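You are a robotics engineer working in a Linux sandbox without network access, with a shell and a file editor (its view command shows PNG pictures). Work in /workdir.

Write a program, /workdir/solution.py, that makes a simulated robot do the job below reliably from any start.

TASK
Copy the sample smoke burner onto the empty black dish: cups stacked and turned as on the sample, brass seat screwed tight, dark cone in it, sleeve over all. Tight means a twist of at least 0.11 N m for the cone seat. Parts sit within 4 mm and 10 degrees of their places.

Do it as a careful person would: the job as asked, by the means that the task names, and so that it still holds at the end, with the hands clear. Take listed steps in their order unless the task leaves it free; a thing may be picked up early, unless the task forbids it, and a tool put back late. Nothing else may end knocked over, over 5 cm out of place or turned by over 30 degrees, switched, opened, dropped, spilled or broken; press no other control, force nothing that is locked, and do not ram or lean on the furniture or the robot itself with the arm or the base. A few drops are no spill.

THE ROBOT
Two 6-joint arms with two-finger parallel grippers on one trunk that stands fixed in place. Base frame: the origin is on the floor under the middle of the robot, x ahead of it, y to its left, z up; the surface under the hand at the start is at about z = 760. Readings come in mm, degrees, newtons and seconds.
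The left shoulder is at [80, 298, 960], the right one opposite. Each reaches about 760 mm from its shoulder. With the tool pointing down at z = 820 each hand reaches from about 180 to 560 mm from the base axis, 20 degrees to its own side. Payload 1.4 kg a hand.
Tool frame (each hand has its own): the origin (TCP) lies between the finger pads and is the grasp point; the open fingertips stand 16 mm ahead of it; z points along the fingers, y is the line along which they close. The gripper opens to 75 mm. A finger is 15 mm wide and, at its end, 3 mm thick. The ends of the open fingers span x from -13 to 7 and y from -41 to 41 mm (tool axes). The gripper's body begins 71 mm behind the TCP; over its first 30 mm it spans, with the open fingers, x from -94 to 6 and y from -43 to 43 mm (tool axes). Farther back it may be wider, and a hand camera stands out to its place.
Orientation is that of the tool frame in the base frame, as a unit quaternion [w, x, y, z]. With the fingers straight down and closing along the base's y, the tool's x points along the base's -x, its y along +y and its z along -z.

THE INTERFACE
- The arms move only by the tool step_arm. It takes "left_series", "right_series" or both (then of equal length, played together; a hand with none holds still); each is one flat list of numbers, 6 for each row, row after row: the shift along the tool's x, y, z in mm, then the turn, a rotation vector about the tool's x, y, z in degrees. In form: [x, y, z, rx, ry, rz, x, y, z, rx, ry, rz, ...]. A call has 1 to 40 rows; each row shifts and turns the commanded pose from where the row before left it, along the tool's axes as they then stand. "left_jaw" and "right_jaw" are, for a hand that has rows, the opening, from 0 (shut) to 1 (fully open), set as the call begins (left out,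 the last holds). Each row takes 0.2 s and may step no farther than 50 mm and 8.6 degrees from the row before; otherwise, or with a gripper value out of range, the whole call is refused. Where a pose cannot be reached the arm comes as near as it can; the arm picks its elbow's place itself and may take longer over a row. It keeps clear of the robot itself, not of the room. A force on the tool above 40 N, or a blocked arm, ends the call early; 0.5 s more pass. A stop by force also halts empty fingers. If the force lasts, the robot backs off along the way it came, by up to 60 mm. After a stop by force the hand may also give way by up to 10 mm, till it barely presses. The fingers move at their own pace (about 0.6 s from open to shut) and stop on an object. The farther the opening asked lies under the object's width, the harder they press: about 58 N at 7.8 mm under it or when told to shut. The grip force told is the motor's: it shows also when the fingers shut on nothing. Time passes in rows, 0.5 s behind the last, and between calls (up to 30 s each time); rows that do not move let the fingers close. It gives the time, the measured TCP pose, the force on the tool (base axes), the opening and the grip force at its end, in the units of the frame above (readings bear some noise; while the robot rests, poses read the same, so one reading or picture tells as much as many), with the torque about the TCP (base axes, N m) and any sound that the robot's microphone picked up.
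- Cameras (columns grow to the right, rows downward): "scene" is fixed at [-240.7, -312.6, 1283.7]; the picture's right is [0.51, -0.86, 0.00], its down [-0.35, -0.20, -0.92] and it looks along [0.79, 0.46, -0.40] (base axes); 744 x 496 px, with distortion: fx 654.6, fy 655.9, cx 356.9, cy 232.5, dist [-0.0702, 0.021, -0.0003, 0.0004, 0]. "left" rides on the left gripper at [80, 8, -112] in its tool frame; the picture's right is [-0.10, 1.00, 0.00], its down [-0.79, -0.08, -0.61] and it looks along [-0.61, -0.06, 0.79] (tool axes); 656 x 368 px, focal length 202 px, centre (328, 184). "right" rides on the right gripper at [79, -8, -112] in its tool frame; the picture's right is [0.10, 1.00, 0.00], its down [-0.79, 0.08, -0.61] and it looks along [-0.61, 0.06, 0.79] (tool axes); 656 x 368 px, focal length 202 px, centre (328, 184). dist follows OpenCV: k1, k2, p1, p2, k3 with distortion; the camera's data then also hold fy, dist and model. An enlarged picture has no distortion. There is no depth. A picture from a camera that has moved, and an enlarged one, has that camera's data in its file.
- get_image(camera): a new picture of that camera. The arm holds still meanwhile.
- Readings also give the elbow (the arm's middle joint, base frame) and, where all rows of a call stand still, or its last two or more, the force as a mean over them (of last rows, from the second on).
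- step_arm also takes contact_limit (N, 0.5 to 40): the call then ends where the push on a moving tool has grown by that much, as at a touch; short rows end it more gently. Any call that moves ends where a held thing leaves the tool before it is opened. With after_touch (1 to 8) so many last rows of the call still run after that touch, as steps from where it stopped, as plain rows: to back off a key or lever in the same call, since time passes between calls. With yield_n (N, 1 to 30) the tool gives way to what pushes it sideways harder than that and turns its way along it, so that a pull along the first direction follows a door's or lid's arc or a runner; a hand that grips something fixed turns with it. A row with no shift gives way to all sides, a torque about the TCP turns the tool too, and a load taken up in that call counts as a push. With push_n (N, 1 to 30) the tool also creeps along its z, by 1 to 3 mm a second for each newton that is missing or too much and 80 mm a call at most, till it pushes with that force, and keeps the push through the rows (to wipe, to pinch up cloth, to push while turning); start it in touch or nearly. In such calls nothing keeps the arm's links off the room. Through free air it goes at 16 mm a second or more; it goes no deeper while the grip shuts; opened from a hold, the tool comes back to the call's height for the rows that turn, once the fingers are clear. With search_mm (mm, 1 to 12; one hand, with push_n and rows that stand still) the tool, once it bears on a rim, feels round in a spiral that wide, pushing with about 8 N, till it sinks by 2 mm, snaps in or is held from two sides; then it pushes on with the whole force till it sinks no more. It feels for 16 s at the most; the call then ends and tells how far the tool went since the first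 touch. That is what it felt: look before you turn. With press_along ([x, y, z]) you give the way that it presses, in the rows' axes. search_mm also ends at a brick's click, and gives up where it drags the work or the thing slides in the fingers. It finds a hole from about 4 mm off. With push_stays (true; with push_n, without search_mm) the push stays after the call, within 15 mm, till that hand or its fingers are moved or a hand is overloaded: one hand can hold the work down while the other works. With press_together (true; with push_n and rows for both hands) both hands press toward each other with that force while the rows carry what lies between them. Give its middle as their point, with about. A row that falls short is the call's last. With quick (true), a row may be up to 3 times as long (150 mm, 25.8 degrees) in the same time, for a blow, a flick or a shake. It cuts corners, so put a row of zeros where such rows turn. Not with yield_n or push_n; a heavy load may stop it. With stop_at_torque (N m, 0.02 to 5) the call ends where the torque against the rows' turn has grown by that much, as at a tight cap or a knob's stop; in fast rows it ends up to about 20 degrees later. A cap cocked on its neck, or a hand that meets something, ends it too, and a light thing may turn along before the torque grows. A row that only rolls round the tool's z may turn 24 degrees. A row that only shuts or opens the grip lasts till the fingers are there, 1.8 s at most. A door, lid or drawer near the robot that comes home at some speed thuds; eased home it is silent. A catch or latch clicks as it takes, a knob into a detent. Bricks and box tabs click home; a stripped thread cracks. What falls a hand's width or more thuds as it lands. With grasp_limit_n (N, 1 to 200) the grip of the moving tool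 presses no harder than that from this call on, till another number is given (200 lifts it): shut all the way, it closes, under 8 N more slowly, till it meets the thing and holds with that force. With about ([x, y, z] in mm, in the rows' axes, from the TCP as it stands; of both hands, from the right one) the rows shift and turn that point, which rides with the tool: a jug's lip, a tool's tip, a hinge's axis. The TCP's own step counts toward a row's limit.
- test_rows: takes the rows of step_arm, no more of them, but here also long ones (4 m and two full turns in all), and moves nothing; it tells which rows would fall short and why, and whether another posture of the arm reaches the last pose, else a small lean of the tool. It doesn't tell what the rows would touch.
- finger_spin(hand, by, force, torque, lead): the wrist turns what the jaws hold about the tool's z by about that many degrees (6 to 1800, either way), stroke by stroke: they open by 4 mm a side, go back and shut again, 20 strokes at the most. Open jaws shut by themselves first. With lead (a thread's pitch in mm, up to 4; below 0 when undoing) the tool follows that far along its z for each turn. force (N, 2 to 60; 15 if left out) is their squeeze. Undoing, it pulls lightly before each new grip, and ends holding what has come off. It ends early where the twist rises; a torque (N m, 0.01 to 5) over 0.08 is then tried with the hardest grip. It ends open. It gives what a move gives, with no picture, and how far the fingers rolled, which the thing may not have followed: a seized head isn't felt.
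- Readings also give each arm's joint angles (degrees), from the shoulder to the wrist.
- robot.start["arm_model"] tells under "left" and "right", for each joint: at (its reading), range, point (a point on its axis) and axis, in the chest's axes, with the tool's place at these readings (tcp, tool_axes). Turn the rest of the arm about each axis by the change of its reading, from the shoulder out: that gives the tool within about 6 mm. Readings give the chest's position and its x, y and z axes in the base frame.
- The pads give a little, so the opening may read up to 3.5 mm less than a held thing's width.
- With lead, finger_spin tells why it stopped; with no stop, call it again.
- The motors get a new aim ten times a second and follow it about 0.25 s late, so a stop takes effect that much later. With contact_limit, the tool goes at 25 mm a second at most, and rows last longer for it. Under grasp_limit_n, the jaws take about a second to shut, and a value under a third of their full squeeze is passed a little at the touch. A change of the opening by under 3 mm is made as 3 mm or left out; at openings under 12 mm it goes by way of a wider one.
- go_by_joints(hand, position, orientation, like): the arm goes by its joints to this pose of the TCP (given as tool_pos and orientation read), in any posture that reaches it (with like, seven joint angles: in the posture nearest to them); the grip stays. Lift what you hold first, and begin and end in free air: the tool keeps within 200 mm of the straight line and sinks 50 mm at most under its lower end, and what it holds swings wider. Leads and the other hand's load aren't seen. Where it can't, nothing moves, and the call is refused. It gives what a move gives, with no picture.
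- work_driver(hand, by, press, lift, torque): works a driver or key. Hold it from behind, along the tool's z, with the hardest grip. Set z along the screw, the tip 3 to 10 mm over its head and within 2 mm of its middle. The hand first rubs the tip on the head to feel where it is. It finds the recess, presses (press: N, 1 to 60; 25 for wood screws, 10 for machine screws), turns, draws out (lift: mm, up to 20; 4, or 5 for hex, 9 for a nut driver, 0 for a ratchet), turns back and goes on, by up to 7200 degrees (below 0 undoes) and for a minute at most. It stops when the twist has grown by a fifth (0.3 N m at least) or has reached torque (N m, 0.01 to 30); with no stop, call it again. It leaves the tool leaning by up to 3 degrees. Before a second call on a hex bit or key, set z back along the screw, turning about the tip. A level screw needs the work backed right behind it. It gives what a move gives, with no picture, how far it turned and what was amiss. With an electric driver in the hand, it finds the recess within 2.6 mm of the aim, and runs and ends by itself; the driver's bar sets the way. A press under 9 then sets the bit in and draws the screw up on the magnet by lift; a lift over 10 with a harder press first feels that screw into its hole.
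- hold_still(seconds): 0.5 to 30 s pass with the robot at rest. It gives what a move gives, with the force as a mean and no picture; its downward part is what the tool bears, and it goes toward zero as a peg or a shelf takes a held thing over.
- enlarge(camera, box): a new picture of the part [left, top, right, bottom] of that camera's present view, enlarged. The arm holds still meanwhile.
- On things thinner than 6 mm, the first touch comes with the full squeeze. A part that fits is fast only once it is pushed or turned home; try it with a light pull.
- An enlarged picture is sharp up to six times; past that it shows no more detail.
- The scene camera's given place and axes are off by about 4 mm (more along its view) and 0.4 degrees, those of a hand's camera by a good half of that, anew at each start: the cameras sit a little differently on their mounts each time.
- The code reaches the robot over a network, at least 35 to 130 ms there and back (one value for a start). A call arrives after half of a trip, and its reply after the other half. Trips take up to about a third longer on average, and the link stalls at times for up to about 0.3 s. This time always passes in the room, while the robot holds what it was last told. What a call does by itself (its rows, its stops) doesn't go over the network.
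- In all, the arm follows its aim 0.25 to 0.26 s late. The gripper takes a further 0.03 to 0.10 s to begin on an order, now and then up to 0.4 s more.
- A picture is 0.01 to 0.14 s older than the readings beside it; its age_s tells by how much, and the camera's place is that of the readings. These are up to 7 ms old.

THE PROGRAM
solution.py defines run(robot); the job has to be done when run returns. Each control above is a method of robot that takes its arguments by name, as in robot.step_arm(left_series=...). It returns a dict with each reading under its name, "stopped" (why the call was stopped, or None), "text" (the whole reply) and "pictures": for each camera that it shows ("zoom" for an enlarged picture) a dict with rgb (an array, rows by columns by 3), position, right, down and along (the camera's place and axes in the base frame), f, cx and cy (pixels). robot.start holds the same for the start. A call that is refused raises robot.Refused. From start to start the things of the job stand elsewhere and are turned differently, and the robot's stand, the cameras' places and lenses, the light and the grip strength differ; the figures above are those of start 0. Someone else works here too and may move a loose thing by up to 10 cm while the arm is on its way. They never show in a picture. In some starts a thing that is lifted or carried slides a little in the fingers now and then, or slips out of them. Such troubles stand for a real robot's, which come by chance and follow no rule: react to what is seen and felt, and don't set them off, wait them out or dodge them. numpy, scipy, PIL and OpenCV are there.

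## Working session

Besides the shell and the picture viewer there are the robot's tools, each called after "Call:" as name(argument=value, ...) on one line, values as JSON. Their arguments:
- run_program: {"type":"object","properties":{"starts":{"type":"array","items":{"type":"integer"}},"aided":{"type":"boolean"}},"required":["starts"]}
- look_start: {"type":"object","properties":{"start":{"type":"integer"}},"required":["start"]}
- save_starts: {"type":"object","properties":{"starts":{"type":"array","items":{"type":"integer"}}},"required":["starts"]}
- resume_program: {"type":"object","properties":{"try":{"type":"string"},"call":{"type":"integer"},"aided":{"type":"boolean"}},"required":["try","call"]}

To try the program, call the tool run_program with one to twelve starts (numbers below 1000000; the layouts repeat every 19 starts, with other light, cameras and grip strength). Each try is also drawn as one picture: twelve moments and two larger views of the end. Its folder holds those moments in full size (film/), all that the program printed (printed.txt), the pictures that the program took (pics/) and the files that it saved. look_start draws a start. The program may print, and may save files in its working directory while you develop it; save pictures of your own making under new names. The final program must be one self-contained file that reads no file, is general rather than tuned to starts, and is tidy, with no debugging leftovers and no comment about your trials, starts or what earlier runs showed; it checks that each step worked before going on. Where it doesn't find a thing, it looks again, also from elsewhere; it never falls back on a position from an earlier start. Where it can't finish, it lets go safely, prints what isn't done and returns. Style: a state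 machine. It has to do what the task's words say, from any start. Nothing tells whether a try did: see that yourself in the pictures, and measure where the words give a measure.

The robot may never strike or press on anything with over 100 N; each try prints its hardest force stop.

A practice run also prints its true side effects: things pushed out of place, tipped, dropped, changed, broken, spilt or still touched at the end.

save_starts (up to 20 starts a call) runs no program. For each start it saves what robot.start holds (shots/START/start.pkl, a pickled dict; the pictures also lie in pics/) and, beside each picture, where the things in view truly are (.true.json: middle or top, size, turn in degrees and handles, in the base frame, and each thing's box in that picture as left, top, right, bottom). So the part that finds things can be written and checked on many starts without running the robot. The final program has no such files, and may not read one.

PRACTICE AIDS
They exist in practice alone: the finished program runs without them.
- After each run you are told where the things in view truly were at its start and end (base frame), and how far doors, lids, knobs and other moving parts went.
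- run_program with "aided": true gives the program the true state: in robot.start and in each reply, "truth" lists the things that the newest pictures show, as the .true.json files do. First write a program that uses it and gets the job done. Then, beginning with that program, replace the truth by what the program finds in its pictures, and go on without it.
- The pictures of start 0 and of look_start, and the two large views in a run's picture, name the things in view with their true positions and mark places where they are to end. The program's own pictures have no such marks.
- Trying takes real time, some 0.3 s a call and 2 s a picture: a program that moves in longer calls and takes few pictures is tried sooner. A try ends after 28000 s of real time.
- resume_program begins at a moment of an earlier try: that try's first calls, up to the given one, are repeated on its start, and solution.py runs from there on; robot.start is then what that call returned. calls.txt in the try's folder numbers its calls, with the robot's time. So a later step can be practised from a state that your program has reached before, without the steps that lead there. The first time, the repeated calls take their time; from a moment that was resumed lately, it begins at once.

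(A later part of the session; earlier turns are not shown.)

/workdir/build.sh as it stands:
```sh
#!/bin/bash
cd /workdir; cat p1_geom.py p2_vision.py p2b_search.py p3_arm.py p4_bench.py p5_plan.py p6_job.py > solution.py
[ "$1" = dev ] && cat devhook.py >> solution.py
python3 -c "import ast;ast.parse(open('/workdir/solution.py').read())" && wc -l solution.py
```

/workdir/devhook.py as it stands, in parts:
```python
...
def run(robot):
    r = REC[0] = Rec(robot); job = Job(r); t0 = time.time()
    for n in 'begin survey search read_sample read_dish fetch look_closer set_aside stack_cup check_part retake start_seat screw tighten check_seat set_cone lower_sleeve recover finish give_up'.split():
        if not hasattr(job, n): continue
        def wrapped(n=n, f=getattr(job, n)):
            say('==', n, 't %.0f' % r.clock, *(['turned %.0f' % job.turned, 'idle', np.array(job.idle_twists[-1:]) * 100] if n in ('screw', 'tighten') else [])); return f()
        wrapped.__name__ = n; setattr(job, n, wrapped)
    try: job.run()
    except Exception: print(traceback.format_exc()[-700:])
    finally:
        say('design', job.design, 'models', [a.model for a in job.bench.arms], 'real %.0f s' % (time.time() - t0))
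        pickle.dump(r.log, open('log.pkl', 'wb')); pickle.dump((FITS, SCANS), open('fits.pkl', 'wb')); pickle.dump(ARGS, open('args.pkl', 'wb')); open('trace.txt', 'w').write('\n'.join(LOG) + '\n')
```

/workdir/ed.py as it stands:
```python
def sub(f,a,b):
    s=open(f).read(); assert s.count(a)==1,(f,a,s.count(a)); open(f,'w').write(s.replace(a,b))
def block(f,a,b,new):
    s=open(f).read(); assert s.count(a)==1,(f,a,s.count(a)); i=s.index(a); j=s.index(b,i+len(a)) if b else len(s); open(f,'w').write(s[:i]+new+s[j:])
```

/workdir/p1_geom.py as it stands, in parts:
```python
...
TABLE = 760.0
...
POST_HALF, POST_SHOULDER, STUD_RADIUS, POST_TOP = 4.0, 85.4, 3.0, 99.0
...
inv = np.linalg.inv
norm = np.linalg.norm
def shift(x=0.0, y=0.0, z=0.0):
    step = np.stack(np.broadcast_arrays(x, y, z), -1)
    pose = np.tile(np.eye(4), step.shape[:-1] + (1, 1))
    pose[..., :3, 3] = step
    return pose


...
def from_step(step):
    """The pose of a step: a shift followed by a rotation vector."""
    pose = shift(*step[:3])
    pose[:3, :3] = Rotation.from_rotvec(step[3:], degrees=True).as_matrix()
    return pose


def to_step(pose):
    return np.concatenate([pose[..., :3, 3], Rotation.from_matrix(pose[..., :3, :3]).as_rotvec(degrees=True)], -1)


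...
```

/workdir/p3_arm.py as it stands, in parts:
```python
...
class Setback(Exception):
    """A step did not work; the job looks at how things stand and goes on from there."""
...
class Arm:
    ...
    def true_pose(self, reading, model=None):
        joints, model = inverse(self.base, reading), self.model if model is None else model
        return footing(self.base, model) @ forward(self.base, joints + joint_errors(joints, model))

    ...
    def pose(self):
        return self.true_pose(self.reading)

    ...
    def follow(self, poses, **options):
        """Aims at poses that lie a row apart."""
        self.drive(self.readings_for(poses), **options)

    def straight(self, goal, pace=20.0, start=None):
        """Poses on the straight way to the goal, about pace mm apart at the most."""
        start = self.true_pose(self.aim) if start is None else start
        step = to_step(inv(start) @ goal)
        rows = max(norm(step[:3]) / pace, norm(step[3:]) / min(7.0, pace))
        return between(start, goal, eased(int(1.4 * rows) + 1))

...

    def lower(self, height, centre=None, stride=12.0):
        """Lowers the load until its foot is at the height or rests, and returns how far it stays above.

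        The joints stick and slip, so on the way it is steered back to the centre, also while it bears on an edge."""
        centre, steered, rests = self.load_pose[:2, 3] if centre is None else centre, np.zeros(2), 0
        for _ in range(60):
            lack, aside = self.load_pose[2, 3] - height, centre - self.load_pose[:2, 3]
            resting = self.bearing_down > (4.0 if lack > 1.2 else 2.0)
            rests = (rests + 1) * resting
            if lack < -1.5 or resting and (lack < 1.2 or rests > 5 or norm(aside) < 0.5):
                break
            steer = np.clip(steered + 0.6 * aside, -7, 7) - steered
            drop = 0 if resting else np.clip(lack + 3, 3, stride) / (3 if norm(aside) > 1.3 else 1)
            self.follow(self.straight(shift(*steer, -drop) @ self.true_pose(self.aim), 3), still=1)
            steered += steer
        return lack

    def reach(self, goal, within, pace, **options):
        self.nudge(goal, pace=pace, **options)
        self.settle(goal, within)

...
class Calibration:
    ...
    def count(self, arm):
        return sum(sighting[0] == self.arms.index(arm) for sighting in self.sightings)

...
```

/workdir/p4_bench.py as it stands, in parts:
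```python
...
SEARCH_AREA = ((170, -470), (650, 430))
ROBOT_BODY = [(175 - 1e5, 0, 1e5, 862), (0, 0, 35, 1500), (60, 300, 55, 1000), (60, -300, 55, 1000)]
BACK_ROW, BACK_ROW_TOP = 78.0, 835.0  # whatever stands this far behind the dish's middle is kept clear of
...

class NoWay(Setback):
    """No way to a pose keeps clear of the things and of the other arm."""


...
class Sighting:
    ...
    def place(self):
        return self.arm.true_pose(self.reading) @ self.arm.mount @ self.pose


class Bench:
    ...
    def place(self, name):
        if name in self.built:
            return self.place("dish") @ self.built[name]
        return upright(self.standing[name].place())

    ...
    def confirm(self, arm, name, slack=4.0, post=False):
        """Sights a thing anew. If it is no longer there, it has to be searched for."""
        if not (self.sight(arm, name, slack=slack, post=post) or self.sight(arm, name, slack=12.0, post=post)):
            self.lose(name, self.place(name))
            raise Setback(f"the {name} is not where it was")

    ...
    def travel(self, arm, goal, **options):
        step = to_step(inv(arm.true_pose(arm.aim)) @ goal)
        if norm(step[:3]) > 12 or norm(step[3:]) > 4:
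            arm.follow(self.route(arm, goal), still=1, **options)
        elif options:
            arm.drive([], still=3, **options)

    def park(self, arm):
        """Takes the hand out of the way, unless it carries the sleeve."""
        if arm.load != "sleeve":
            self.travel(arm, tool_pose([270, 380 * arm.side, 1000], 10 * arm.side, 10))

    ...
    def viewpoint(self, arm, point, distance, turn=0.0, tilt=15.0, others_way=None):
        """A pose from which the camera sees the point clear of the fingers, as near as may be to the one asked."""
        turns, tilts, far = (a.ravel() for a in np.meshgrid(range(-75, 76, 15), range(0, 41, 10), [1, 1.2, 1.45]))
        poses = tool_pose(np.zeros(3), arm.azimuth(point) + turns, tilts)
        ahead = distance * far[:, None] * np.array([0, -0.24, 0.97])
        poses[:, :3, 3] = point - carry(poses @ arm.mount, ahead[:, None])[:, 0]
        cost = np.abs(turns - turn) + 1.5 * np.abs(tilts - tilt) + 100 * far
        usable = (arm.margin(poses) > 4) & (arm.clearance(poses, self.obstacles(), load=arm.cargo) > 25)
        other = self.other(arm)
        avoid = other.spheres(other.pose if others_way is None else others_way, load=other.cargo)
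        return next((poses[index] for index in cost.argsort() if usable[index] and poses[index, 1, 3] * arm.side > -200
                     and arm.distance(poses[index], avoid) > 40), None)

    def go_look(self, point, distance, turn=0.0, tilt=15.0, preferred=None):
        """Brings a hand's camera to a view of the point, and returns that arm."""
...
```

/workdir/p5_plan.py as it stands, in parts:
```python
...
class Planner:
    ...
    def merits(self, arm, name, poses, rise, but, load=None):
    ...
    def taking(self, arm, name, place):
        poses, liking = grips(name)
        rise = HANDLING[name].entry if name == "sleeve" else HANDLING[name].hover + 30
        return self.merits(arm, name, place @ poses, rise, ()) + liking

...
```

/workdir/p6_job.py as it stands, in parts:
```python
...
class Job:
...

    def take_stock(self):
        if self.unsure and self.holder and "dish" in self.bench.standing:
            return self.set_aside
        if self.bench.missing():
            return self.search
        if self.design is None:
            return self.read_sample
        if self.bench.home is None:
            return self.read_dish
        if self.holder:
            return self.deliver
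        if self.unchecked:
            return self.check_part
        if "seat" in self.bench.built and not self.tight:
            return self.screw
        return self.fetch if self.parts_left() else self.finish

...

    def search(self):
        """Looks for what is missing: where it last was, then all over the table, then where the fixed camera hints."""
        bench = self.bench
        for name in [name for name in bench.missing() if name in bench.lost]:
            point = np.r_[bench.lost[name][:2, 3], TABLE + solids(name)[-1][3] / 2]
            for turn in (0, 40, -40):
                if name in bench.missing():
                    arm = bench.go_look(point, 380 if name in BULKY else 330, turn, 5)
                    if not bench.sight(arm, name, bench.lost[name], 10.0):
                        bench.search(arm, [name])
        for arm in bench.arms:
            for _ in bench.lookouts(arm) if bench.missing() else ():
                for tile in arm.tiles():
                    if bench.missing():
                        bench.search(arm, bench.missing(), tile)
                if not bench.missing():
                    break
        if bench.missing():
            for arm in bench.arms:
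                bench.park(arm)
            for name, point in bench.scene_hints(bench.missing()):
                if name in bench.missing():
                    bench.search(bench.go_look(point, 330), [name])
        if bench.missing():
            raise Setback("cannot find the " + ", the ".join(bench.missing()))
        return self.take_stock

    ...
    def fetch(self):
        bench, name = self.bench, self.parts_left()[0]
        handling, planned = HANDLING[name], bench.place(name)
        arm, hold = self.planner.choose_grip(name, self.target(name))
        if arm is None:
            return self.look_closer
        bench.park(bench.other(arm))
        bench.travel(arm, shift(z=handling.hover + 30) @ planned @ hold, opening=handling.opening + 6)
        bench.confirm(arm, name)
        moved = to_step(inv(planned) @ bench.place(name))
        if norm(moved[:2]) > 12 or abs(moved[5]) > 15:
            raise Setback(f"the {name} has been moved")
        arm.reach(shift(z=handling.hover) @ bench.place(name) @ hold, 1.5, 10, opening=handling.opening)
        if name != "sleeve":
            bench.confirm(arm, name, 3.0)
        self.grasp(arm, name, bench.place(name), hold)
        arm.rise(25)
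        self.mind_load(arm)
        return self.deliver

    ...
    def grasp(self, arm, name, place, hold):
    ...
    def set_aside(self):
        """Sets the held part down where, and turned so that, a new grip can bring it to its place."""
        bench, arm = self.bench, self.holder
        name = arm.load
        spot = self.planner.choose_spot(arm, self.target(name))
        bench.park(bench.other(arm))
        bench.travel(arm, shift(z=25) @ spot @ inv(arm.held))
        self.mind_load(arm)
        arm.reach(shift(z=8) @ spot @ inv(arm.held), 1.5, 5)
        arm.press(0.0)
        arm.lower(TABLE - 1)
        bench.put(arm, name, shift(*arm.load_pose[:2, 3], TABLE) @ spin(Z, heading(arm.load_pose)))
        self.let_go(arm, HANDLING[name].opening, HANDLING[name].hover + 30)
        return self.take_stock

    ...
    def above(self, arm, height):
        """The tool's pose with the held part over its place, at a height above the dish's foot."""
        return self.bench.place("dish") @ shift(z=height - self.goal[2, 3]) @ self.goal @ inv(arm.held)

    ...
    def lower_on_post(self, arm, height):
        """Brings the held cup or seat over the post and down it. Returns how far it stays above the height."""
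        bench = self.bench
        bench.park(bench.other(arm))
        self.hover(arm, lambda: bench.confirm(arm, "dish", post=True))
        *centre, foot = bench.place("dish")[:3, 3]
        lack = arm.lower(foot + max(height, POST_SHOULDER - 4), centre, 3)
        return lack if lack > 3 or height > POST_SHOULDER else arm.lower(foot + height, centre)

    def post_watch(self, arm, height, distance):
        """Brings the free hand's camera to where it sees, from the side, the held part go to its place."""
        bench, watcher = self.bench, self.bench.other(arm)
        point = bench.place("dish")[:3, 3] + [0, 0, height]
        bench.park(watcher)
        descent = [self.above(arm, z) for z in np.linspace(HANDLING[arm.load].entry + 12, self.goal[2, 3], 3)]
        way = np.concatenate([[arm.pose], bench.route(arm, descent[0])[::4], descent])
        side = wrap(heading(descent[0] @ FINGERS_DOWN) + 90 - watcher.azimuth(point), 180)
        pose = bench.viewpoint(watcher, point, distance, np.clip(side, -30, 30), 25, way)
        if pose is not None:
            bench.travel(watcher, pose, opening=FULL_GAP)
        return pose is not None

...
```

```bash
cd /workdir && python3 - <<'E'
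from ed import *
sub('p4_bench.py',"ROBOT_BODY = [(175 - 1e5, 0, 1e5, 862),","STAND_FRONT, STAND_TOP = 160.0, 860.0\nROBOT_BODY = [(STAND_FRONT + 15 - 1e5, 0, 1e5, STAND_TOP + 2),")
sub('p4_bench.py',"""class NoWay(""","""def behind_stand(cameras, point):
    \"\"\"From which of the cameras the robot's own stand hides a small thing at the point.\"\"\"
    x, _, z = point
    share = (x - 12 - STAND_FRONT) / np.maximum(x - 12 - cameras[..., 0, 3], 1e-3)
    return (share < 1) & (z + share * (cameras[..., 2, 3] - z) < STAND_TOP + 5)


class NoWay(""")
sub('p4_bench.py',"""        other = self.other(arm)
        avoid =""","""        usable &= ~behind_stand(poses @ arm.mount, point)
        other = self.other(arm)
        avoid =""")
sub('p5_plan.py',"""        return self.merits(arm, name, place @ poses, rise, ()) + liking""",
"""        blind = behind_stand(place @ poses @ arm.mount, place[:3, 3])
        return self.merits(arm, name, place @ poses, rise, ()) + liking - 6 * blind""")
block('p6_job.py',"        bench.park(bench.other(arm))\n        bench.travel(arm, shift(z=handling.hover + 30)","        self.grasp(arm, name, bench.place(name), hold)",
"""        blind = behind_stand(shift(z=handling.hover) @ planned @ hold @ arm.mount, planned[:3, 3])
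        if blind:
            bench.confirm(bench.go_look(planned[:3, 3], 230, 0, 0, arm), name)
        bench.park(bench.other(arm))
        bench.travel(arm, shift(z=handling.hover + 30) @ planned @ hold, opening=handling.opening + 6)
        if not blind:
            bench.confirm(arm, name)
        moved = to_step(inv(planned) @ bench.place(name))
        if norm(moved[:2]) > 12 or abs(moved[5]) > 15:
            raise Setback(f"the {name} has been moved")
        arm.reach(shift(z=handling.hover) @ bench.place(name) @ hold, 1.5, 10, opening=handling.opening)
        if name != "sleeve" and not blind:
            bench.confirm(arm, name, 3.0)
""")
# lowering
block('p3_arm.py',"    def lower(self, height","    def reach(self",'''    def lower(self, height, centre=None, stride=12.0, force=4.0):
        """Lowers the load until its foot is at the height or rests, and returns how far it stays above.

        The joints stick and slip, so on the way it is kept from tilting, and it is steered back to the centre, if one
        is given, also while it bears on an edge."""
        first, steered, rests = self.load_pose, np.zeros(6), 0
        for _ in range(60):
            load = self.load_pose
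            lack, aside = load[2, 3] - height, np.zeros(2) if centre is None else centre - load[:2, 3]
            tilted = to_step(first @ inv(load))[3:]
            tilted -= tilted.clip(-0.6, 0.6)
            resting = self.bearing_down > (force if lack > 1.2 else 2.0)
            rests = (rests + 1) * resting
            if lack < -1.5 or resting and (lack < 1.2 or rests > 5 or max(norm(aside) / 0.5, norm(tilted) / 0.2) < 1):
                break
            steer = np.clip(steered + 0.6 * np.r_[aside, 0, tilted], -7, 7) - steered
            steered += steer
            steer[2] = 0 if resting else -np.clip(lack + 3, 3, stride) / (3 if norm(aside) > 1.3 else 1)
            move = shift(*self.load_aim) @ from_step(steer) @ shift(*-self.load_aim)
            self.follow(self.straight(move @ self.true_pose(self.aim), 3), still=1)
        return lack

    def slacken(self, aim, load):
        """Takes the strain off the joints: the aim returns to how it lay when the load was free at the given pose."""
        self.follow(self.straight(shift(*(self.load_pose - load)[:3, 3]) @ self.true_pose(aim), 3), still=1)

''')
block('p6_job.py',"        *centre, foot = bench.place(\"dish\")[:3, 3]\n        lack = arm.lower(foot + max","    def post_watch",
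'''        (*centre, foot), free = bench.place("dish")[:3, 3], (arm.aim, arm.load_pose)
        lack = arm.lower(foot + max(height, POST_SHOULDER - 4), centre, 3)
        if lack < 3 and height < POST_SHOULDER:
            for force in (4.0, 7.0):
                arm.slacken(*free)
                lack = arm.lower(foot + height, force=force)
                if lack < 3:
                    break
        if lack > 3:
            arm.slacken(*free)
        return lack

''')
sub('p6_job.py',"        arm.lower(TABLE - 1)\n","        arm.lower(TABLE - 1, spot[:2, 3])\n")
# survey: an arm that has not seen the dish takes a closer look
sub('p6_job.py',"""    def take_stock(self):
""","""    def take_stock(self):
        if "dish" in self.bench.standing and not all(map(self.bench.calibration.count, self.bench.arms)):
            return self.calibrate
""")
sub('p6_job.py',"""    def search(self):
""","""    def calibrate(self):
        \"\"\"An arm whose camera has not yet found the dish looks at it from nearer by.\"\"\"
        bench = self.bench
        arm, dish = min(bench.arms, key=bench.calibration.count), bench.place("dish")
        for turn in (0, 30, -30, 55, -55):
            if bench.calibration.count(arm) < 3:
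                bench.search(bench.go_look(dish[:3, 3] + [0, 0, 40], 300, turn, 15, arm), ["dish"])
        if bench.calibration.count(arm) == 0:
            raise Setback(f"the {arm.hand} hand's camera does not find the dish")
        return self.take_stock

    def search(self):
""")
sub('devhook.py',"'begin survey search","'begin survey calibrate search")
E
./build.sh dev
```

```text
2128 solution.py
```

Call:
run_program(starts=[4,9,18,19,20,21,22,24,25,26])

```text
start 4: the program ran to its end; ended at 135 s after 122 calls; force stops 0; side effects: smoke large is still touched; picture: runs/018_start4/film.png
truly, at the start (base frame, mm): burner dish middle [500.0, -2.0, 809.0], turned -90.0 degrees; large leaf cup middle [383.0, -143.0, 772.0], turned -47.0 degrees; medium leaf cup middle [365.0, 167.0, 772.0], turned 12.0 degrees; small leaf cup middle [383.0, 31.0, 772.0], turned -39.0 degrees; backflow cone middle [362.0, 91.0, 776.0], turned -145.0 degrees; wind sleeve middle [503.0, -186.0, 830.0], turned 88.0 degrees; cone seat middle [381.0, -37.0, 769.0], turned -105.0 degrees; sample burner middle [508.0, 170.0, 846.0], turned -89.0 degrees
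truly, at the end (base frame, mm): burner dish middle [500.0, -2.0, 809.0], turned -90.0 degrees; large leaf cup middle [500.0, -21.0, 790.0], turned -90.0 degrees; medium leaf cup middle [365.0, 167.0, 772.0], turned 12.0 degrees; small leaf cup middle [383.0, 31.0, 772.0], turned -39.0 degrees; backflow cone middle [362.0, 91.0, 776.0], turned -145.0 degrees; wind sleeve middle [503.0, -186.0, 830.0], turned 88.0 degrees; cone seat middle [381.0, -37.0, 769.0], turned -105.0 degrees; broken cone middle [649.0, -41.0, 781.0], turned 140.0 degrees; reject bowl middle [655.0, -50.0, 794.0], turned 90.0 degrees; sample burner middle [508.0, 170.0, 846.0], turned -89.0 degrees; broken cone middle [659.0, -60.0, 779.0], turned 90.0 degrees; incense cone middle [634.0, -198.0, 783.0], turned -30.0 degrees; incense cone middle [653.0, -200.0, 783.0], turned 170.0 degrees; incense cone middle [632.0, -218.0, 783.0], turned -70.0 degrees; incense cone middle [672.0, -202.0, 783.0], turned 10.0 degrees; incense cone middle [651.0, -219.0, 783.0], turned 130.0 degrees
truly, parts that move: ink pad lid turns from 0 (shut) to 170 (open) degrees: -0 at the start, -0 to -0 on the way, -0 at the end
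#122 ray(job.idle_twists[-1:]) * 100] if n in ('screw', 'tighten') else [])); return f()
                                                                                                                                                                 ~^^
  File "solution.py", line 1824, in stack_cup
    if self.lower_on_post(arm, height) > 3:
       ~~~~~~~~~~~~~~~~~~^^^^^^^^^^^^^
  File "solution.py", line 1766, in lower_on_post
    lack = arm.lower(foot + height, force=force)
  File "solution.py", line 2089, in g
    out = f(self, *a, **k); after(self, out, *a, **k); return out
                            ~~~~~^^^^^^^^^^^^^^^^^^^^
TypeError: <lambda>() got an unexpected keyword argument 'force'

start 9: the program ran to its end; ended at 146 s after 133 calls; force stops 0; side effects: smoke large is still touched; picture: runs/018_start9/film.png
truly, at the start (base frame, mm): burner dish middle [381.0, 112.0, 809.0], turned -92.0 degrees; large leaf cup middle [252.0, 54.0, 772.0], turned 8.0 degrees; medium leaf cup middle [271.0, 296.0, 772.0], turned -118.0 degrees; small leaf cup middle [271.0, 206.0, 772.0], turned 65.0 degrees; backflow cone middle [203.0, 187.0, 776.0], turned -42.0 degrees; wind sleeve middle [379.0, -117.0, 830.0], turned -2.0 degrees; cone seat middle [287.0, -7.0, 769.0], turned -15.0 degrees; incense cone middle [528.0, -156.0, 783.0], turned -150.0 degrees; incense cone middle [582.0, -383.0, 782.0], turned 30.0 degrees; incense cone middle [548.0, -158.0, 783.0], turned 50.0 degrees; incense cone middle [530.0, -137.0, 783.0], turned -110.0 degrees; incense cone middle [584.0, -403.0, 778.0], turned -112.0 degrees; incense cone middle [600.0, -384.0, 782.0], turned -28.0 degrees; tub lid middle [560.0, -130.0, 817.0], turned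 85.0 degrees; incense cone middle [567.0, -160.0, 783.0], turned -110.0 degrees; incense cone middle [549.0, -139.0, 783.0], turned 90.0 degrees
truly, at the end (base frame, mm): burner dish middle [381.0, 112.0, 809.0], turned -92.0 degrees; large leaf cup middle [381.0, 92.0, 791.0], turned -93.0 degrees; medium leaf cup middle [271.0, 296.0, 772.0], turned -118.0 degrees; small leaf cup middle [271.0, 206.0, 772.0], turned 65.0 degrees; backflow cone middle [203.0, 187.0, 776.0], turned -42.0 degrees; wind sleeve middle [379.0, -117.0, 830.0], turned -2.0 degrees; cone seat middle [287.0, -7.0, 769.0], turned -15.0 degrees; sample burner middle [447.0, 271.0, 846.0], turned -95.0 degrees; broken cone middle [549.0, 59.0, 781.0], turned 140.0 degrees; reject bowl middle [555.0, 50.0, 794.0], turned 90.0 degrees; broken cone middle [559.0, 40.0, 779.0], turned 90.0 degrees; incense cone middle [534.0, -98.0, 783.0], turned -30.0 degrees; incense cone middle [553.0, -100.0, 783.0], turned 170.0 degrees; incense cone middle [532.0, -118.0, 783.0], turned -70.0 degrees; incense cone middle [572.0, -102.0, 783.0], turned 10.0 degrees; incense cone middle [551.0, -119.0, 783.0], turned 130.0 degrees
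truly, parts that move: ink pad lid turns from 0 (shut) to 170 (open) degrees: -0 at the start, -0 to -0 on the way, -0 at the end
#133 ray(job.idle_twists[-1:]) * 100] if n in ('screw', 'tighten') else [])); return f()
                                                                                                                                                                 ~^^
  File "solution.py", line 1824, in stack_cup
    if self.lower_on_post(arm, height) > 3:
       ~~~~~~~~~~~~~~~~~~^^^^^^^^^^^^^
  File "solution.py", line 1766, in lower_on_post
    lack = arm.lower(foot + height, force=force)
  File "solution.py", line 2089, in g
    out = f(self, *a, **k); after(self, out, *a, **k); return out
                            ~~~~~^^^^^^^^^^^^^^^^^^^^
TypeError: <lambda>() got an unexpected keyword argument 'force'

start 18: the program ran to its end; ended at 157 s after 127 calls; force stops 0; side effects: smoke large is still touched; picture: runs/018_start18/film.png
truly, at the start (base frame, mm): burner dish middle [435.0, 86.0, 809.0], turned -100.0 degrees; large leaf cup middle [309.0, -125.0, 772.0], turned 118.0 degrees; medium leaf cup middle [264.0, 195.0, 772.0], turned 37.0 degrees; small leaf cup middle [323.0, 30.0, 772.0], turned 86.0 degrees; backflow cone middle [291.0, 330.0, 776.0], turned -151.0 degrees; wind sleeve middle [453.0, -157.0, 830.0], turned -159.0 degrees; cone seat middle [353.0, -34.0, 769.0], turned -179.0 degrees; incense cone middle [578.0, -156.0, 783.0], turned -150.0 degrees; sample burner middle [454.0, 274.0, 846.0], turned -96.0 degrees; incense cone middle [580.0, -137.0, 783.0], turned -110.0 degrees; incense cone middle [598.0, -158.0, 783.0], turned 50.0 degrees; incense cone middle [632.0, -383.0, 782.0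], turned 30.0 degrees; tub lid middle [610.0, -130.0, 817.0], turned 85.0 degrees; incense cone middle [599.0, -139.0, 783.0], turned 90.0 degrees; incense cone middle [582.0, -118.0, 783.0], turned -70.0 degrees; incense cone middle [617.0, -160.0, 783.0], turned -110.0 degrees
truly, at the end (base frame, mm): burner dish middle [435.0, 86.0, 809.0], turned -100.0 degrees; large leaf cup middle [432.0, 66.0, 790.0], turned -100.0 degrees; medium leaf cup middle [264.0, 195.0, 772.0], turned 37.0 degrees; small leaf cup middle [323.0, 30.0, 772.0], turned 86.0 degrees; backflow cone middle [291.0, 330.0, 776.0], turned -151.0 degrees; wind sleeve middle [453.0, -157.0, 830.0], turned -159.0 degrees; cone seat middle [353.0, -34.0, 769.0], turned -179.0 degrees; reject bowl middle [605.0, 50.0, 794.0], turned 90.0 degrees; sample burner middle [454.0, 274.0, 846.0], turned -96.0 degrees; incense cone middle [584.0, -98.0, 783.0], turned -30.0 degrees; incense cone middle [603.0, -100.0, 783.0], turned 170.0 degrees; incense cone middle [582.0, -118.0, 783.0], turned -70.0 degrees; incense cone middle [601.0, -119.0, 783.0], turned 130.0 degrees; incense cone middle [622.0, -102.0, 783.0], turned 10.0 degrees; incense cone middle [580.0, -137.0, 783.0], turned -110.0 degrees; tub lid middle [610.0, -130.0, 817.0], turned 85.0 degrees
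truly, parts that move: ink pad lid turns from 0 (shut) to 170 (open) degrees: -0 at the start, -0 to -0 on the way, -0 at the end
#127 ray(job.idle_twists[-1:]) * 100] if n in ('screw', 'tighten') else [])); return f()
                                                                                                                                                                 ~^^
  File "solution.py", line 1824, in stack_cup
    if self.lower_on_post(arm, height) > 3:
       ~~~~~~~~~~~~~~~~~~^^^^^^^^^^^^^
  File "solution.py", line 1766, in lower_on_post
    lack = arm.lower(foot + height, force=force)
  File "solution.py", line 2089, in g
    out = f(self, *a, **k); after(self, out, *a, **k); return out
                            ~~~~~^^^^^^^^^^^^^^^^^^^^
TypeError: <lambda>() got an unexpected keyword argument 'force'

start 19: the program ran to its end; ended at 129 s after 115 calls; force stops 0; side effects: smoke large is still touched; picture: runs/018_start19/film.png
truly, at the start (base frame, mm): burner dish middle [485.0, 90.0, 809.0], turned -92.0 degrees; large leaf cup middle [371.0, 37.0, 772.0], turned -99.0 degrees; medium leaf cup middle [354.0, 214.0, 772.0], turned 179.0 degrees; small leaf cup middle [359.0, 115.0, 772.0], turned -174.0 degrees; backflow cone middle [357.0, 298.0, 776.0], turned -98.0 degrees; wind sleeve middle [510.0, -60.0, 830.0], turned 90.0 degrees; cone seat middle [369.0, -39.0, 769.0], turned -44.0 degrees; sample burner middle [482.0, 266.0, 846.0], turned -103.0 degrees; incense cone middle [682.0, -383.0, 782.0], turned 30.0 degrees
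truly, at the end (base frame, mm): burner dish middle [485.0, 90.0, 809.0], turned -92.0 degrees; large leaf cup middle [485.0, 70.0, 790.0], turned -92.0 degrees; medium leaf cup middle [354.0, 214.0, 772.0], turned 179.0 degrees; small leaf cup middle [359.0, 115.0, 772.0], turned -174.0 degrees; backflow cone middle [357.0, 298.0, 776.0], turned -98.0 degrees; wind sleeve middle [510.0, -60.0, 830.0], turned 90.0 degrees; cone seat middle [369.0, -39.0, 769.0], turned -44.0 degrees; sample burner middle [482.0, 266.0, 846.0], turned -103.0 degrees; reject bowl middle [655.0, 50.0, 794.0], turned 90.0 degrees; incense cone middle [634.0, -98.0, 783.0], turned -30.0 degrees; incense cone middle [653.0, -100.0, 783.0], turned 170.0 degrees; incense cone middle [632.0, -118.0, 783.0], turned -70.0 degrees; incense cone middle [630.0, -137.0, 783.0], turned -110.0 degrees; tub lid middle [660.0, -130.0, 817.0], turned 85.0 degrees; packed tub middle [660.0, -130.0, 789.0], turned 85.0 degrees; incense cone middle [628.0, -156.0, 783.0], turned -150.0 degrees
truly, parts that move: ink pad lid turns from 0 (shut) to 170 (open) degrees: -0 at the start, -0 to -0 on the way, -0 at the end
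#115 ray(job.idle_twists[-1:]) * 100] if n in ('screw', 'tighten') else [])); return f()
                                                                                                                                                                 ~^^
  File "solution.py", line 1824, in stack_cup
    if self.lower_on_post(arm, height) > 3:
       ~~~~~~~~~~~~~~~~~~^^^^^^^^^^^^^
  File "solution.py", line 1766, in lower_on_post
    lack = arm.lower(foot + height, force=force)
  File "solution.py", line 2089, in g
    out = f(self, *a, **k); after(self, out, *a, **k); return out
                            ~~~~~^^^^^^^^^^^^^^^^^^^^
TypeError: <lambda>() got an unexpected keyword argument 'force'

start 20: the program ran to its end; ended at 180 s after 140 calls; force stops 0; side effects: smoke large is still touched; picture: runs/018_start20/film.png
truly, at the start (base frame, mm): burner dish middle [528.0, 47.0, 809.0], turned -89.0 degrees; large leaf cup middle [408.0, -172.0, 772.0], turned 129.0 degrees; medium leaf cup middle [386.0, 264.0, 772.0], turned 92.0 degrees; small leaf cup middle [440.0, 164.0, 772.0], turned 68.0 degrees; backflow cone middle [417.0, 99.0, 776.0], turned -29.0 degrees; wind sleeve middle [544.0, -126.0, 830.0], turned 98.0 degrees; cone seat middle [413.0, -86.0, 769.0], turned 23.0 degrees; sample burner middle [571.0, 218.0, 846.0], turned -86.0 degrees
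truly, at the end (base frame, mm): burner dish middle [528.0, 47.0, 809.0], turned -89.0 degrees; large leaf cup middle [529.0, 26.0, 791.0], turned -88.0 degrees; medium leaf cup middle [386.0, 264.0, 772.0], turned 92.0 degrees; small leaf cup middle [440.0, 164.0, 772.0], turned 68.0 degrees; backflow cone middle [417.0, 99.0, 776.0], turned -29.0 degrees; wind sleeve middle [544.0, -126.0, 830.0], turned 98.0 degrees; cone seat middle [413.0, -86.0, 769.0], turned 23.0 degrees; sample burner middle [571.0, 218.0, 846.0], turned -86.0 degrees; broken cone middle [699.0, 9.0, 781.0], turned 140.0 degrees; reject bowl middle [705.0, 0.0, 794.0], turned 90.0 degrees; incense cone middle [684.0, -148.0, 783.0], turned -30.0 degrees; incense cone middle [703.0, -150.0, 783.0], turned 170.0 degrees; incense cone middle [682.0, -168.0, 783.0], turned -70.0 degrees; incense cone middle [701.0, -169.0, 783.0], turned 130.0 degrees; incense cone middle [722.0, -152.0, 783.0], turned 10.0 degrees; incense cone middle [680.0, -187.0, 783.0], turned -110.0 degrees
truly, parts that move: ink pad lid turns from 0 (shut) to 170 (open) degrees: -0 at the start, -0 to -0 on the way, -0 at the end
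#140 ray(job.idle_twists[-1:]) * 100] if n in ('screw', 'tighten') else [])); return f()
                                                                                                                                                                 ~^^
  File "solution.py", line 1824, in stack_cup
    if self.lower_on_post(arm, height) > 3:
       ~~~~~~~~~~~~~~~~~~^^^^^^^^^^^^^
  File "solution.py", line 1766, in lower_on_post
    lack = arm.lower(foot + height, force=force)
  File "solution.py", line 2089, in g
    out = f(self, *a, **k); after(self, out, *a, **k); return out
                            ~~~~~^^^^^^^^^^^^^^^^^^^^
TypeError: <lambda>() got an unexpected keyword argument 'force'

start 21: the program ran to its end; ended at 139 s after 132 calls; force stops 0; side effects: smoke large is still touched; picture: runs/018_start21/film.png
truly, at the start (base frame, mm): burner dish middle [438.0, -63.0, 809.0], turned -84.0 degrees; large leaf cup middle [352.0, -227.0, 772.0], turned -99.0 degrees; medium leaf cup middle [334.0, 76.0, 772.0], turned 136.0 degrees; small leaf cup middle [355.0, -383.0, 772.0], turned -109.0 degrees; backflow cone middle [400.0, 78.0, 776.0], turned 88.0 degrees; wind sleeve middle [465.0, -307.0, 830.0], turned 95.0 degrees; cone seat middle [475.0, -191.0, 769.0], turned -161.0 degrees; sample burner middle [496.0, 131.0, 846.0], turned -94.0 degrees; incense cone middle [584.0, -248.0, 783.0], turned -30.0 degrees; incense cone middle [582.0, -268.0, 783.0], turned -70.0 degrees; tub lid middle [610.0, -280.0, 817.0], turned 85.0 degrees; incense cone middle [580.0, -287.0, 783.0], turned -110.0 degrees; incense cone middle [579.0, -306.0, 783.0], turned -150.0 degrees; reject bowl middle [605.0, -100.0, 794.0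], turned 90.0 degrees; broken cone middle [599.0, -91.0, 781.0], turned 140.0 degrees; incense cone middle [603.0, -250.0, 783.0], turned 170.0 degrees
truly, at the end (base frame, mm): burner dish middle [438.0, -63.0, 809.0], turned -84.0 degrees; large leaf cup middle [440.0, -83.0, 790.0], turned -84.0 degrees; medium leaf cup middle [334.0, 76.0, 772.0], turned 136.0 degrees; small leaf cup middle [355.0, -383.0, 772.0], turned -109.0 degrees; backflow cone middle [400.0, 78.0, 776.0], turned 88.0 degrees; wind sleeve middle [465.0, -307.0, 830.0], turned 95.0 degrees; cone seat middle [475.0, -191.0, 769.0], turned -161.0 degrees; broken cone middle [599.0, -91.0, 781.0], turned 140.0 degrees; reject bowl middle [605.0, -100.0, 794.0], turned 90.0 degrees; sample burner middle [496.0, 131.0, 846.0], turned -94.0 degrees; incense cone middle [584.0, -248.0, 783.0], turned -30.0 degrees; incense cone middle [603.0, -250.0, 783.0], turned 170.0 degrees; incense cone middle [582.0, -268.0, 783.0], turned -70.0 degrees; incense cone middle [601.0, -269.0, 783.0], turned 130.0 degrees; incense cone middle [622.0, -252.0, 783.0], turned 10.0 degrees; incense cone middle [580.0, -287.0, 783.0], turned -110.0 degrees
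truly, parts that move: ink pad lid turns from 0 (shut) to 170 (open) degrees: -0 at the start, -0 to -0 on the way, -0 at the end
#132 ray(job.idle_twists[-1:]) * 100] if n in ('screw', 'tighten') else [])); return f()
                                                                                                                                                                 ~^^
  File "solution.py", line 1824, in stack_cup
    if self.lower_on_post(arm, height) > 3:
       ~~~~~~~~~~~~~~~~~~^^^^^^^^^^^^^
  File "solution.py", line 1766, in lower_on_post
    lack = arm.lower(foot + height, force=force)
  File "solution.py", line 2089, in g
    out = f(self, *a, **k); after(self, out, *a, **k); return out
                            ~~~~~^^^^^^^^^^^^^^^^^^^^
TypeError: <lambda>() got an unexpected keyword argument 'force'

start 22: the program ran to its end; ended at 141 s after 126 calls; force stops 0; side effects: smoke large is still touched; picture: runs/018_start22/film.png
truly, at the start (base frame, mm): burner dish middle [493.0, -22.0, 809.0], turned -84.0 degrees; large leaf cup middle [377.0, -210.0, 772.0], turned 2.0 degrees; medium leaf cup middle [415.0, 181.0, 772.0], turned -85.0 degrees; small leaf cup middle [371.0, 75.0, 772.0], turned 139.0 degrees; backflow cone middle [384.0, -30.0, 776.0], turned 142.0 degrees; wind sleeve middle [520.0, -244.0, 830.0], turned 0.0 degrees; cone seat middle [380.0, -110.0, 769.0], turned -34.0 degrees; incense cone middle [634.0, -198.0, 783.0], turned -30.0 degrees; incense cone middle [632.0, -218.0, 783.0], turned -70.0 degrees; incense cone middle [630.0, -237.0, 783.0], turned -110.0 degrees; tub lid middle [660.0, -230.0, 817.0], turned 85.0 degrees; incense cone middle [629.0, -256.0, 783.0], turned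 -150.0 degrees; sample burner middle [527.0, 152.0, 846.0], turned -89.0 degrees; reject bowl middle [655.0, -50.0, 794.0], turned 90.0 degrees; incense cone middle [653.0, -200.0, 783.0], turned 170.0 degrees; broken cone middle [649.0, -41.0, 781.0], turned 140.0 degrees
truly, at the end (base frame, mm): burner dish middle [493.0, -22.0, 809.0], turned -84.0 degrees; large leaf cup middle [495.0, -41.0, 790.0], turned -84.0 degrees; medium leaf cup middle [415.0, 181.0, 772.0], turned -85.0 degrees; small leaf cup middle [371.0, 75.0, 772.0], turned 139.0 degrees; backflow cone middle [384.0, -30.0, 776.0], turned 142.0 degrees; wind sleeve middle [520.0, -244.0, 830.0], turned 0.0 degrees; cone seat middle [380.0, -110.0, 769.0], turned -34.0 degrees; broken cone middle [649.0, -41.0, 781.0], turned 140.0 degrees; reject bowl middle [655.0, -50.0, 794.0], turned 90.0 degrees; broken cone middle [659.0, -60.0, 779.0], turned 90.0 degrees; sample burner middle [527.0, 152.0, 846.0], turned -89.0 degrees; incense cone middle [634.0, -198.0, 783.0], turned -30.0 degrees; incense cone middle [653.0, -200.0, 783.0], turned 170.0 degrees; incense cone middle [632.0, -218.0, 783.0], turned -70.0 degrees; incense cone middle [651.0, -219.0, 783.0], turned 130.0 degrees; incense cone middle [672.0, -202.0, 783.0], turned 10.0 degrees
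truly, parts that move: ink pad lid turns from 0 (shut) to 170 (open) degrees: -0 at the start, -0 to -0 on the way, -0 at the end
#126 ray(job.idle_twists[-1:]) * 100] if n in ('screw', 'tighten') else [])); return f()
                                                                                                                                                                 ~^^
  File "solution.py", line 1824, in stack_cup
    if self.lower_on_post(arm, height) > 3:
       ~~~~~~~~~~~~~~~~~~^^^^^^^^^^^^^
  File "solution.py", line 1766, in lower_on_post
    lack = arm.lower(foot + height, force=force)
  File "solution.py", line 2089, in g
    out = f(self, *a, **k); after(self, out, *a, **k); return out
                            ~~~~~^^^^^^^^^^^^^^^^^^^^
TypeError: <lambda>() got an unexpected keyword argument 'force'

start 24: the program ran to its end; ended at 138 s after 124 calls; force stops 0; side effects: smoke large is still touched; picture: runs/018_start24/film.png
truly, at the start (base frame, mm): burner dish middle [540.0, -118.0, 809.0], turned -95.0 degrees; large leaf cup middle [421.0, -186.0, 772.0], turned -178.0 degrees; medium leaf cup middle [416.0, 67.0, 772.0], turned -41.0 degrees; small leaf cup middle [419.0, -95.0, 772.0], turned 168.0 degrees; backflow cone middle [438.0, -21.0, 776.0], turned 143.0 degrees; wind sleeve middle [547.0, -305.0, 830.0], turned 81.0 degrees; cone seat middle [433.0, -265.0, 769.0], turned -153.0 degrees; sample burner middle [555.0, 66.0, 846.0], turned -79.0 degrees
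truly, at the end (base frame, mm): burner dish middle [540.0, -118.0, 809.0], turned -95.0 degrees; large leaf cup middle [539.0, -137.0, 790.0], turned -95.0 degrees; medium leaf cup middle [416.0, 67.0, 772.0], turned -41.0 degrees; small leaf cup middle [419.0, -95.0, 772.0], turned 168.0 degrees; backflow cone middle [438.0, -21.0, 776.0], turned 143.0 degrees; wind sleeve middle [547.0, -305.0, 830.0], turned 81.0 degrees; cone seat middle [433.0, -265.0, 769.0], turned -153.0 degrees; reject bowl middle [705.0, -150.0, 794.0], turned 90.0 degrees; sample burner middle [555.0, 66.0, 846.0], turned -79.0 degrees; incense cone middle [684.0, -298.0, 783.0], turned -30.0 degrees; incense cone middle [703.0, -300.0, 783.0], turned 170.0 degrees; incense cone middle [682.0, -318.0, 783.0], turned -70.0 degrees; incense cone middle [701.0, -319.0, 783.0], turned 130.0 degrees; incense cone middle [722.0, -302.0, 783.0], turned 10.0 degrees; incense cone middle [680.0, -337.0, 783.0], turned -110.0 degrees; tub lid middle [710.0, -330.0, 817.0], turned 85.0 degrees
truly, parts that move: ink pad lid turns from 0 (shut) to 170 (open) degrees: -0 at the start, -0 to -0 on the way, -0 at the end
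#124 ray(job.idle_twists[-1:]) * 100] if n in ('screw', 'tighten') else [])); return f()
                                                                                                                                                                 ~^^
  File "solution.py", line 1824, in stack_cup
    if self.lower_on_post(arm, height) > 3:
       ~~~~~~~~~~~~~~~~~~^^^^^^^^^^^^^
  File "solution.py", line 1766, in lower_on_post
    lack = arm.lower(foot + height, force=force)
  File "solution.py", line 2089, in g
    out = f(self, *a, **k); after(self, out, *a, **k); return out
                            ~~~~~^^^^^^^^^^^^^^^^^^^^
TypeError: <lambda>() got an unexpected keyword argument 'force'

start 25: the program ran to its end; ended at 142 s after 133 calls; force stops 0; side effects: smoke large is still touched; picture: runs/018_start25/film.png
truly, at the start (base frame, mm): burner dish middle [428.0, -79.0, 809.0], turned -88.0 degrees; large leaf cup middle [303.0, -76.0, 772.0], turned -114.0 degrees; medium leaf cup middle [294.0, 95.0, 772.0], turned -137.0 degrees; small leaf cup middle [280.0, -169.0, 772.0], turned 78.0 degrees; backflow cone middle [264.0, -2.0, 776.0], turned 80.0 degrees; wind sleeve middle [400.0, -252.0, 830.0], turned -28.0 degrees; cone seat middle [314.0, 2.0, 769.0], turned -116.0 degrees; sample burner middle [418.0, 107.0, 846.0], turned -94.0 degrees; reject bowl middle [605.0, -100.0, 794.0], turned 90.0 degrees; broken cone middle [599.0, -91.0, 781.0], turned 140.0 degrees; broken cone middle [609.0, -110.0, 779.0], turned 90.0 degrees; incense cone middle [584.0, -248.0, 783.0], turned -30.0 degrees; ink pad lid middle [666.0, 135.0, 778.0], turned to -0.0 degrees (shut 0.0, open 170.0); incense cone middle [582.0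, -268.0, 783.0], turned -70.0 degrees; ink pad middle [666.0, 135.0, 768.0], turned 90.0 degrees; tub lid middle [610.0, -280.0, 817.0], turned 85.0 degrees
truly, at the end (base frame, mm): burner dish middle [428.0, -79.0, 809.0], turned -88.0 degrees; large leaf cup middle [428.0, -99.0, 790.0], turned -88.0 degrees; medium leaf cup middle [294.0, 95.0, 772.0], turned -137.0 degrees; small leaf cup middle [280.0, -169.0, 772.0], turned 78.0 degrees; backflow cone middle [264.0, -2.0, 776.0], turned 80.0 degrees; wind sleeve middle [400.0, -252.0, 830.0], turned -28.0 degrees; cone seat middle [314.0, 2.0, 769.0], turned -116.0 degrees; broken cone middle [599.0, -91.0, 781.0], turned 140.0 degrees; reject bowl middle [605.0, -100.0, 794.0], turned 90.0 degrees; sample burner middle [418.0, 107.0, 846.0], turned -94.0 degrees; incense cone middle [584.0, -248.0, 783.0], turned -30.0 degrees; incense cone middle [582.0, -268.0, 783.0], turned -70.0 degrees; incense cone middle [603.0, -250.0, 783.0], turned 170.0 degrees; incense cone middle [601.0, -269.0, 783.0], turned 130.0 degrees; incense cone middle [580.0, -287.0, 783.0], turned -110.0 degrees; incense cone middle [622.0, -252.0, 783.0], turned 10.0 degrees
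truly, parts that move: ink pad lid turns from 0 (shut) to 170 (open) degrees: -0 at the start, -0 to -0 on the way, -0 at the end
#133 ray(job.idle_twists[-1:]) * 100] if n in ('screw', 'tighten') else [])); return f()
                                                                                                                                                                 ~^^
  File "solution.py", line 1824, in stack_cup
    if self.lower_on_post(arm, height) > 3:
       ~~~~~~~~~~~~~~~~~~^^^^^^^^^^^^^
  File "solution.py", line 1766, in lower_on_post
    lack = arm.lower(foot + height, force=force)
  File "solution.py", line 2089, in g
    out = f(self, *a, **k); after(self, out, *a, **k); return out
                            ~~~~~^^^^^^^^^^^^^^^^^^^^
TypeError: <lambda>() got an unexpected keyword argument 'force'

start 26: the program ran to its end; ended at 123 s after 123 calls; force stops 0; side effects: smoke large is still touched; picture: runs/018_start26/film.png
truly, at the start (base frame, mm): burner dish middle [436.0, -39.0, 809.0], turned -92.0 degrees; large leaf cup middle [321.0, -56.0, 772.0], turned -84.0 degrees; medium leaf cup middle [340.0, 145.0, 772.0], turned -177.0 degrees; small leaf cup middle [316.0, 21.0, 772.0], turned -90.0 degrees; backflow cone middle [266.0, 65.0, 776.0], turned -125.0 degrees; wind sleeve middle [422.0, -214.0, 830.0], turned -58.0 degrees; cone seat middle [329.0, 78.0, 769.0], turned 90.0 degrees; sample burner middle [494.0, 167.0, 846.0], turned -92.0 degrees; incense cone middle [578.0, -256.0, 783.0], turned -150.0 degrees; incense cone middle [632.0, -483.0, 782.0], turned 30.0 degrees; incense cone middle [634.0, -503.0, 778.0], turned -112.0 degrees; incense cone middle [580.0, -237.0, 783.0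], turned -110.0 degrees; incense cone middle [598.0, -258.0, 783.0], turned 50.0 degrees; tub lid middle [610.0, -230.0, 817.0], turned 85.0 degrees; incense cone middle [639.0, -523.0, 776.0], turned 80.0 degrees; incense cone middle [650.0, -484.0, 782.0], turned -28.0 degrees
truly, at the end (base frame, mm): burner dish middle [436.0, -39.0, 809.0], turned -92.0 degrees; large leaf cup middle [435.0, -59.0, 790.0], turned -92.0 degrees; medium leaf cup middle [340.0, 145.0, 772.0], turned -177.0 degrees; small leaf cup middle [316.0, 21.0, 772.0], turned -90.0 degrees; backflow cone middle [266.0, 65.0, 776.0], turned -125.0 degrees; wind sleeve middle [422.0, -214.0, 830.0], turned -58.0 degrees; cone seat middle [329.0, 78.0, 769.0], turned 90.0 degrees; broken cone middle [599.0, -41.0, 781.0], turned 140.0 degrees; reject bowl middle [605.0, -50.0, 794.0], turned 90.0 degrees; sample burner middle [494.0, 167.0, 846.0], turned -92.0 degrees; incense cone middle [584.0, -198.0, 783.0], turned -30.0 degrees; incense cone middle [582.0, -218.0, 783.0], turned -70.0 degrees; incense cone middle [603.0, -200.0, 783.0], turned 170.0 degrees; incense cone middle [580.0, -237.0, 783.0], turned -110.0 degrees; incense cone middle [601.0, -219.0, 783.0], turned 130.0 degrees; incense cone middle [622.0, -202.0, 783.0], turned 10.0 degrees
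truly, parts that move: ink pad lid turns from 0 (shut) to 170 (open) degrees: -0 at the start, -0 to -0 on the way, -0 at the end
#123 ray(job.idle_twists[-1:]) * 100] if n in ('screw', 'tighten') else [])); return f()
                                                                                                                                                                 ~^^
  File "solution.py", line 1824, in stack_cup
    if self.lower_on_post(arm, height) > 3:
       ~~~~~~~~~~~~~~~~~~^^^^^^^^^^^^^
  File "solution.py", line 1766, in lower_on_post
    lack = arm.lower(foot + height, force=force)
  File "solution.py", line 2089, in g
    out = f(self, *a, **k); after(self, out, *a, **k); return out
                            ~~~~~^^^^^^^^^^^^^^^^^^^^
TypeError: <lambda>() got an unexpected keyword argument 'force'
```

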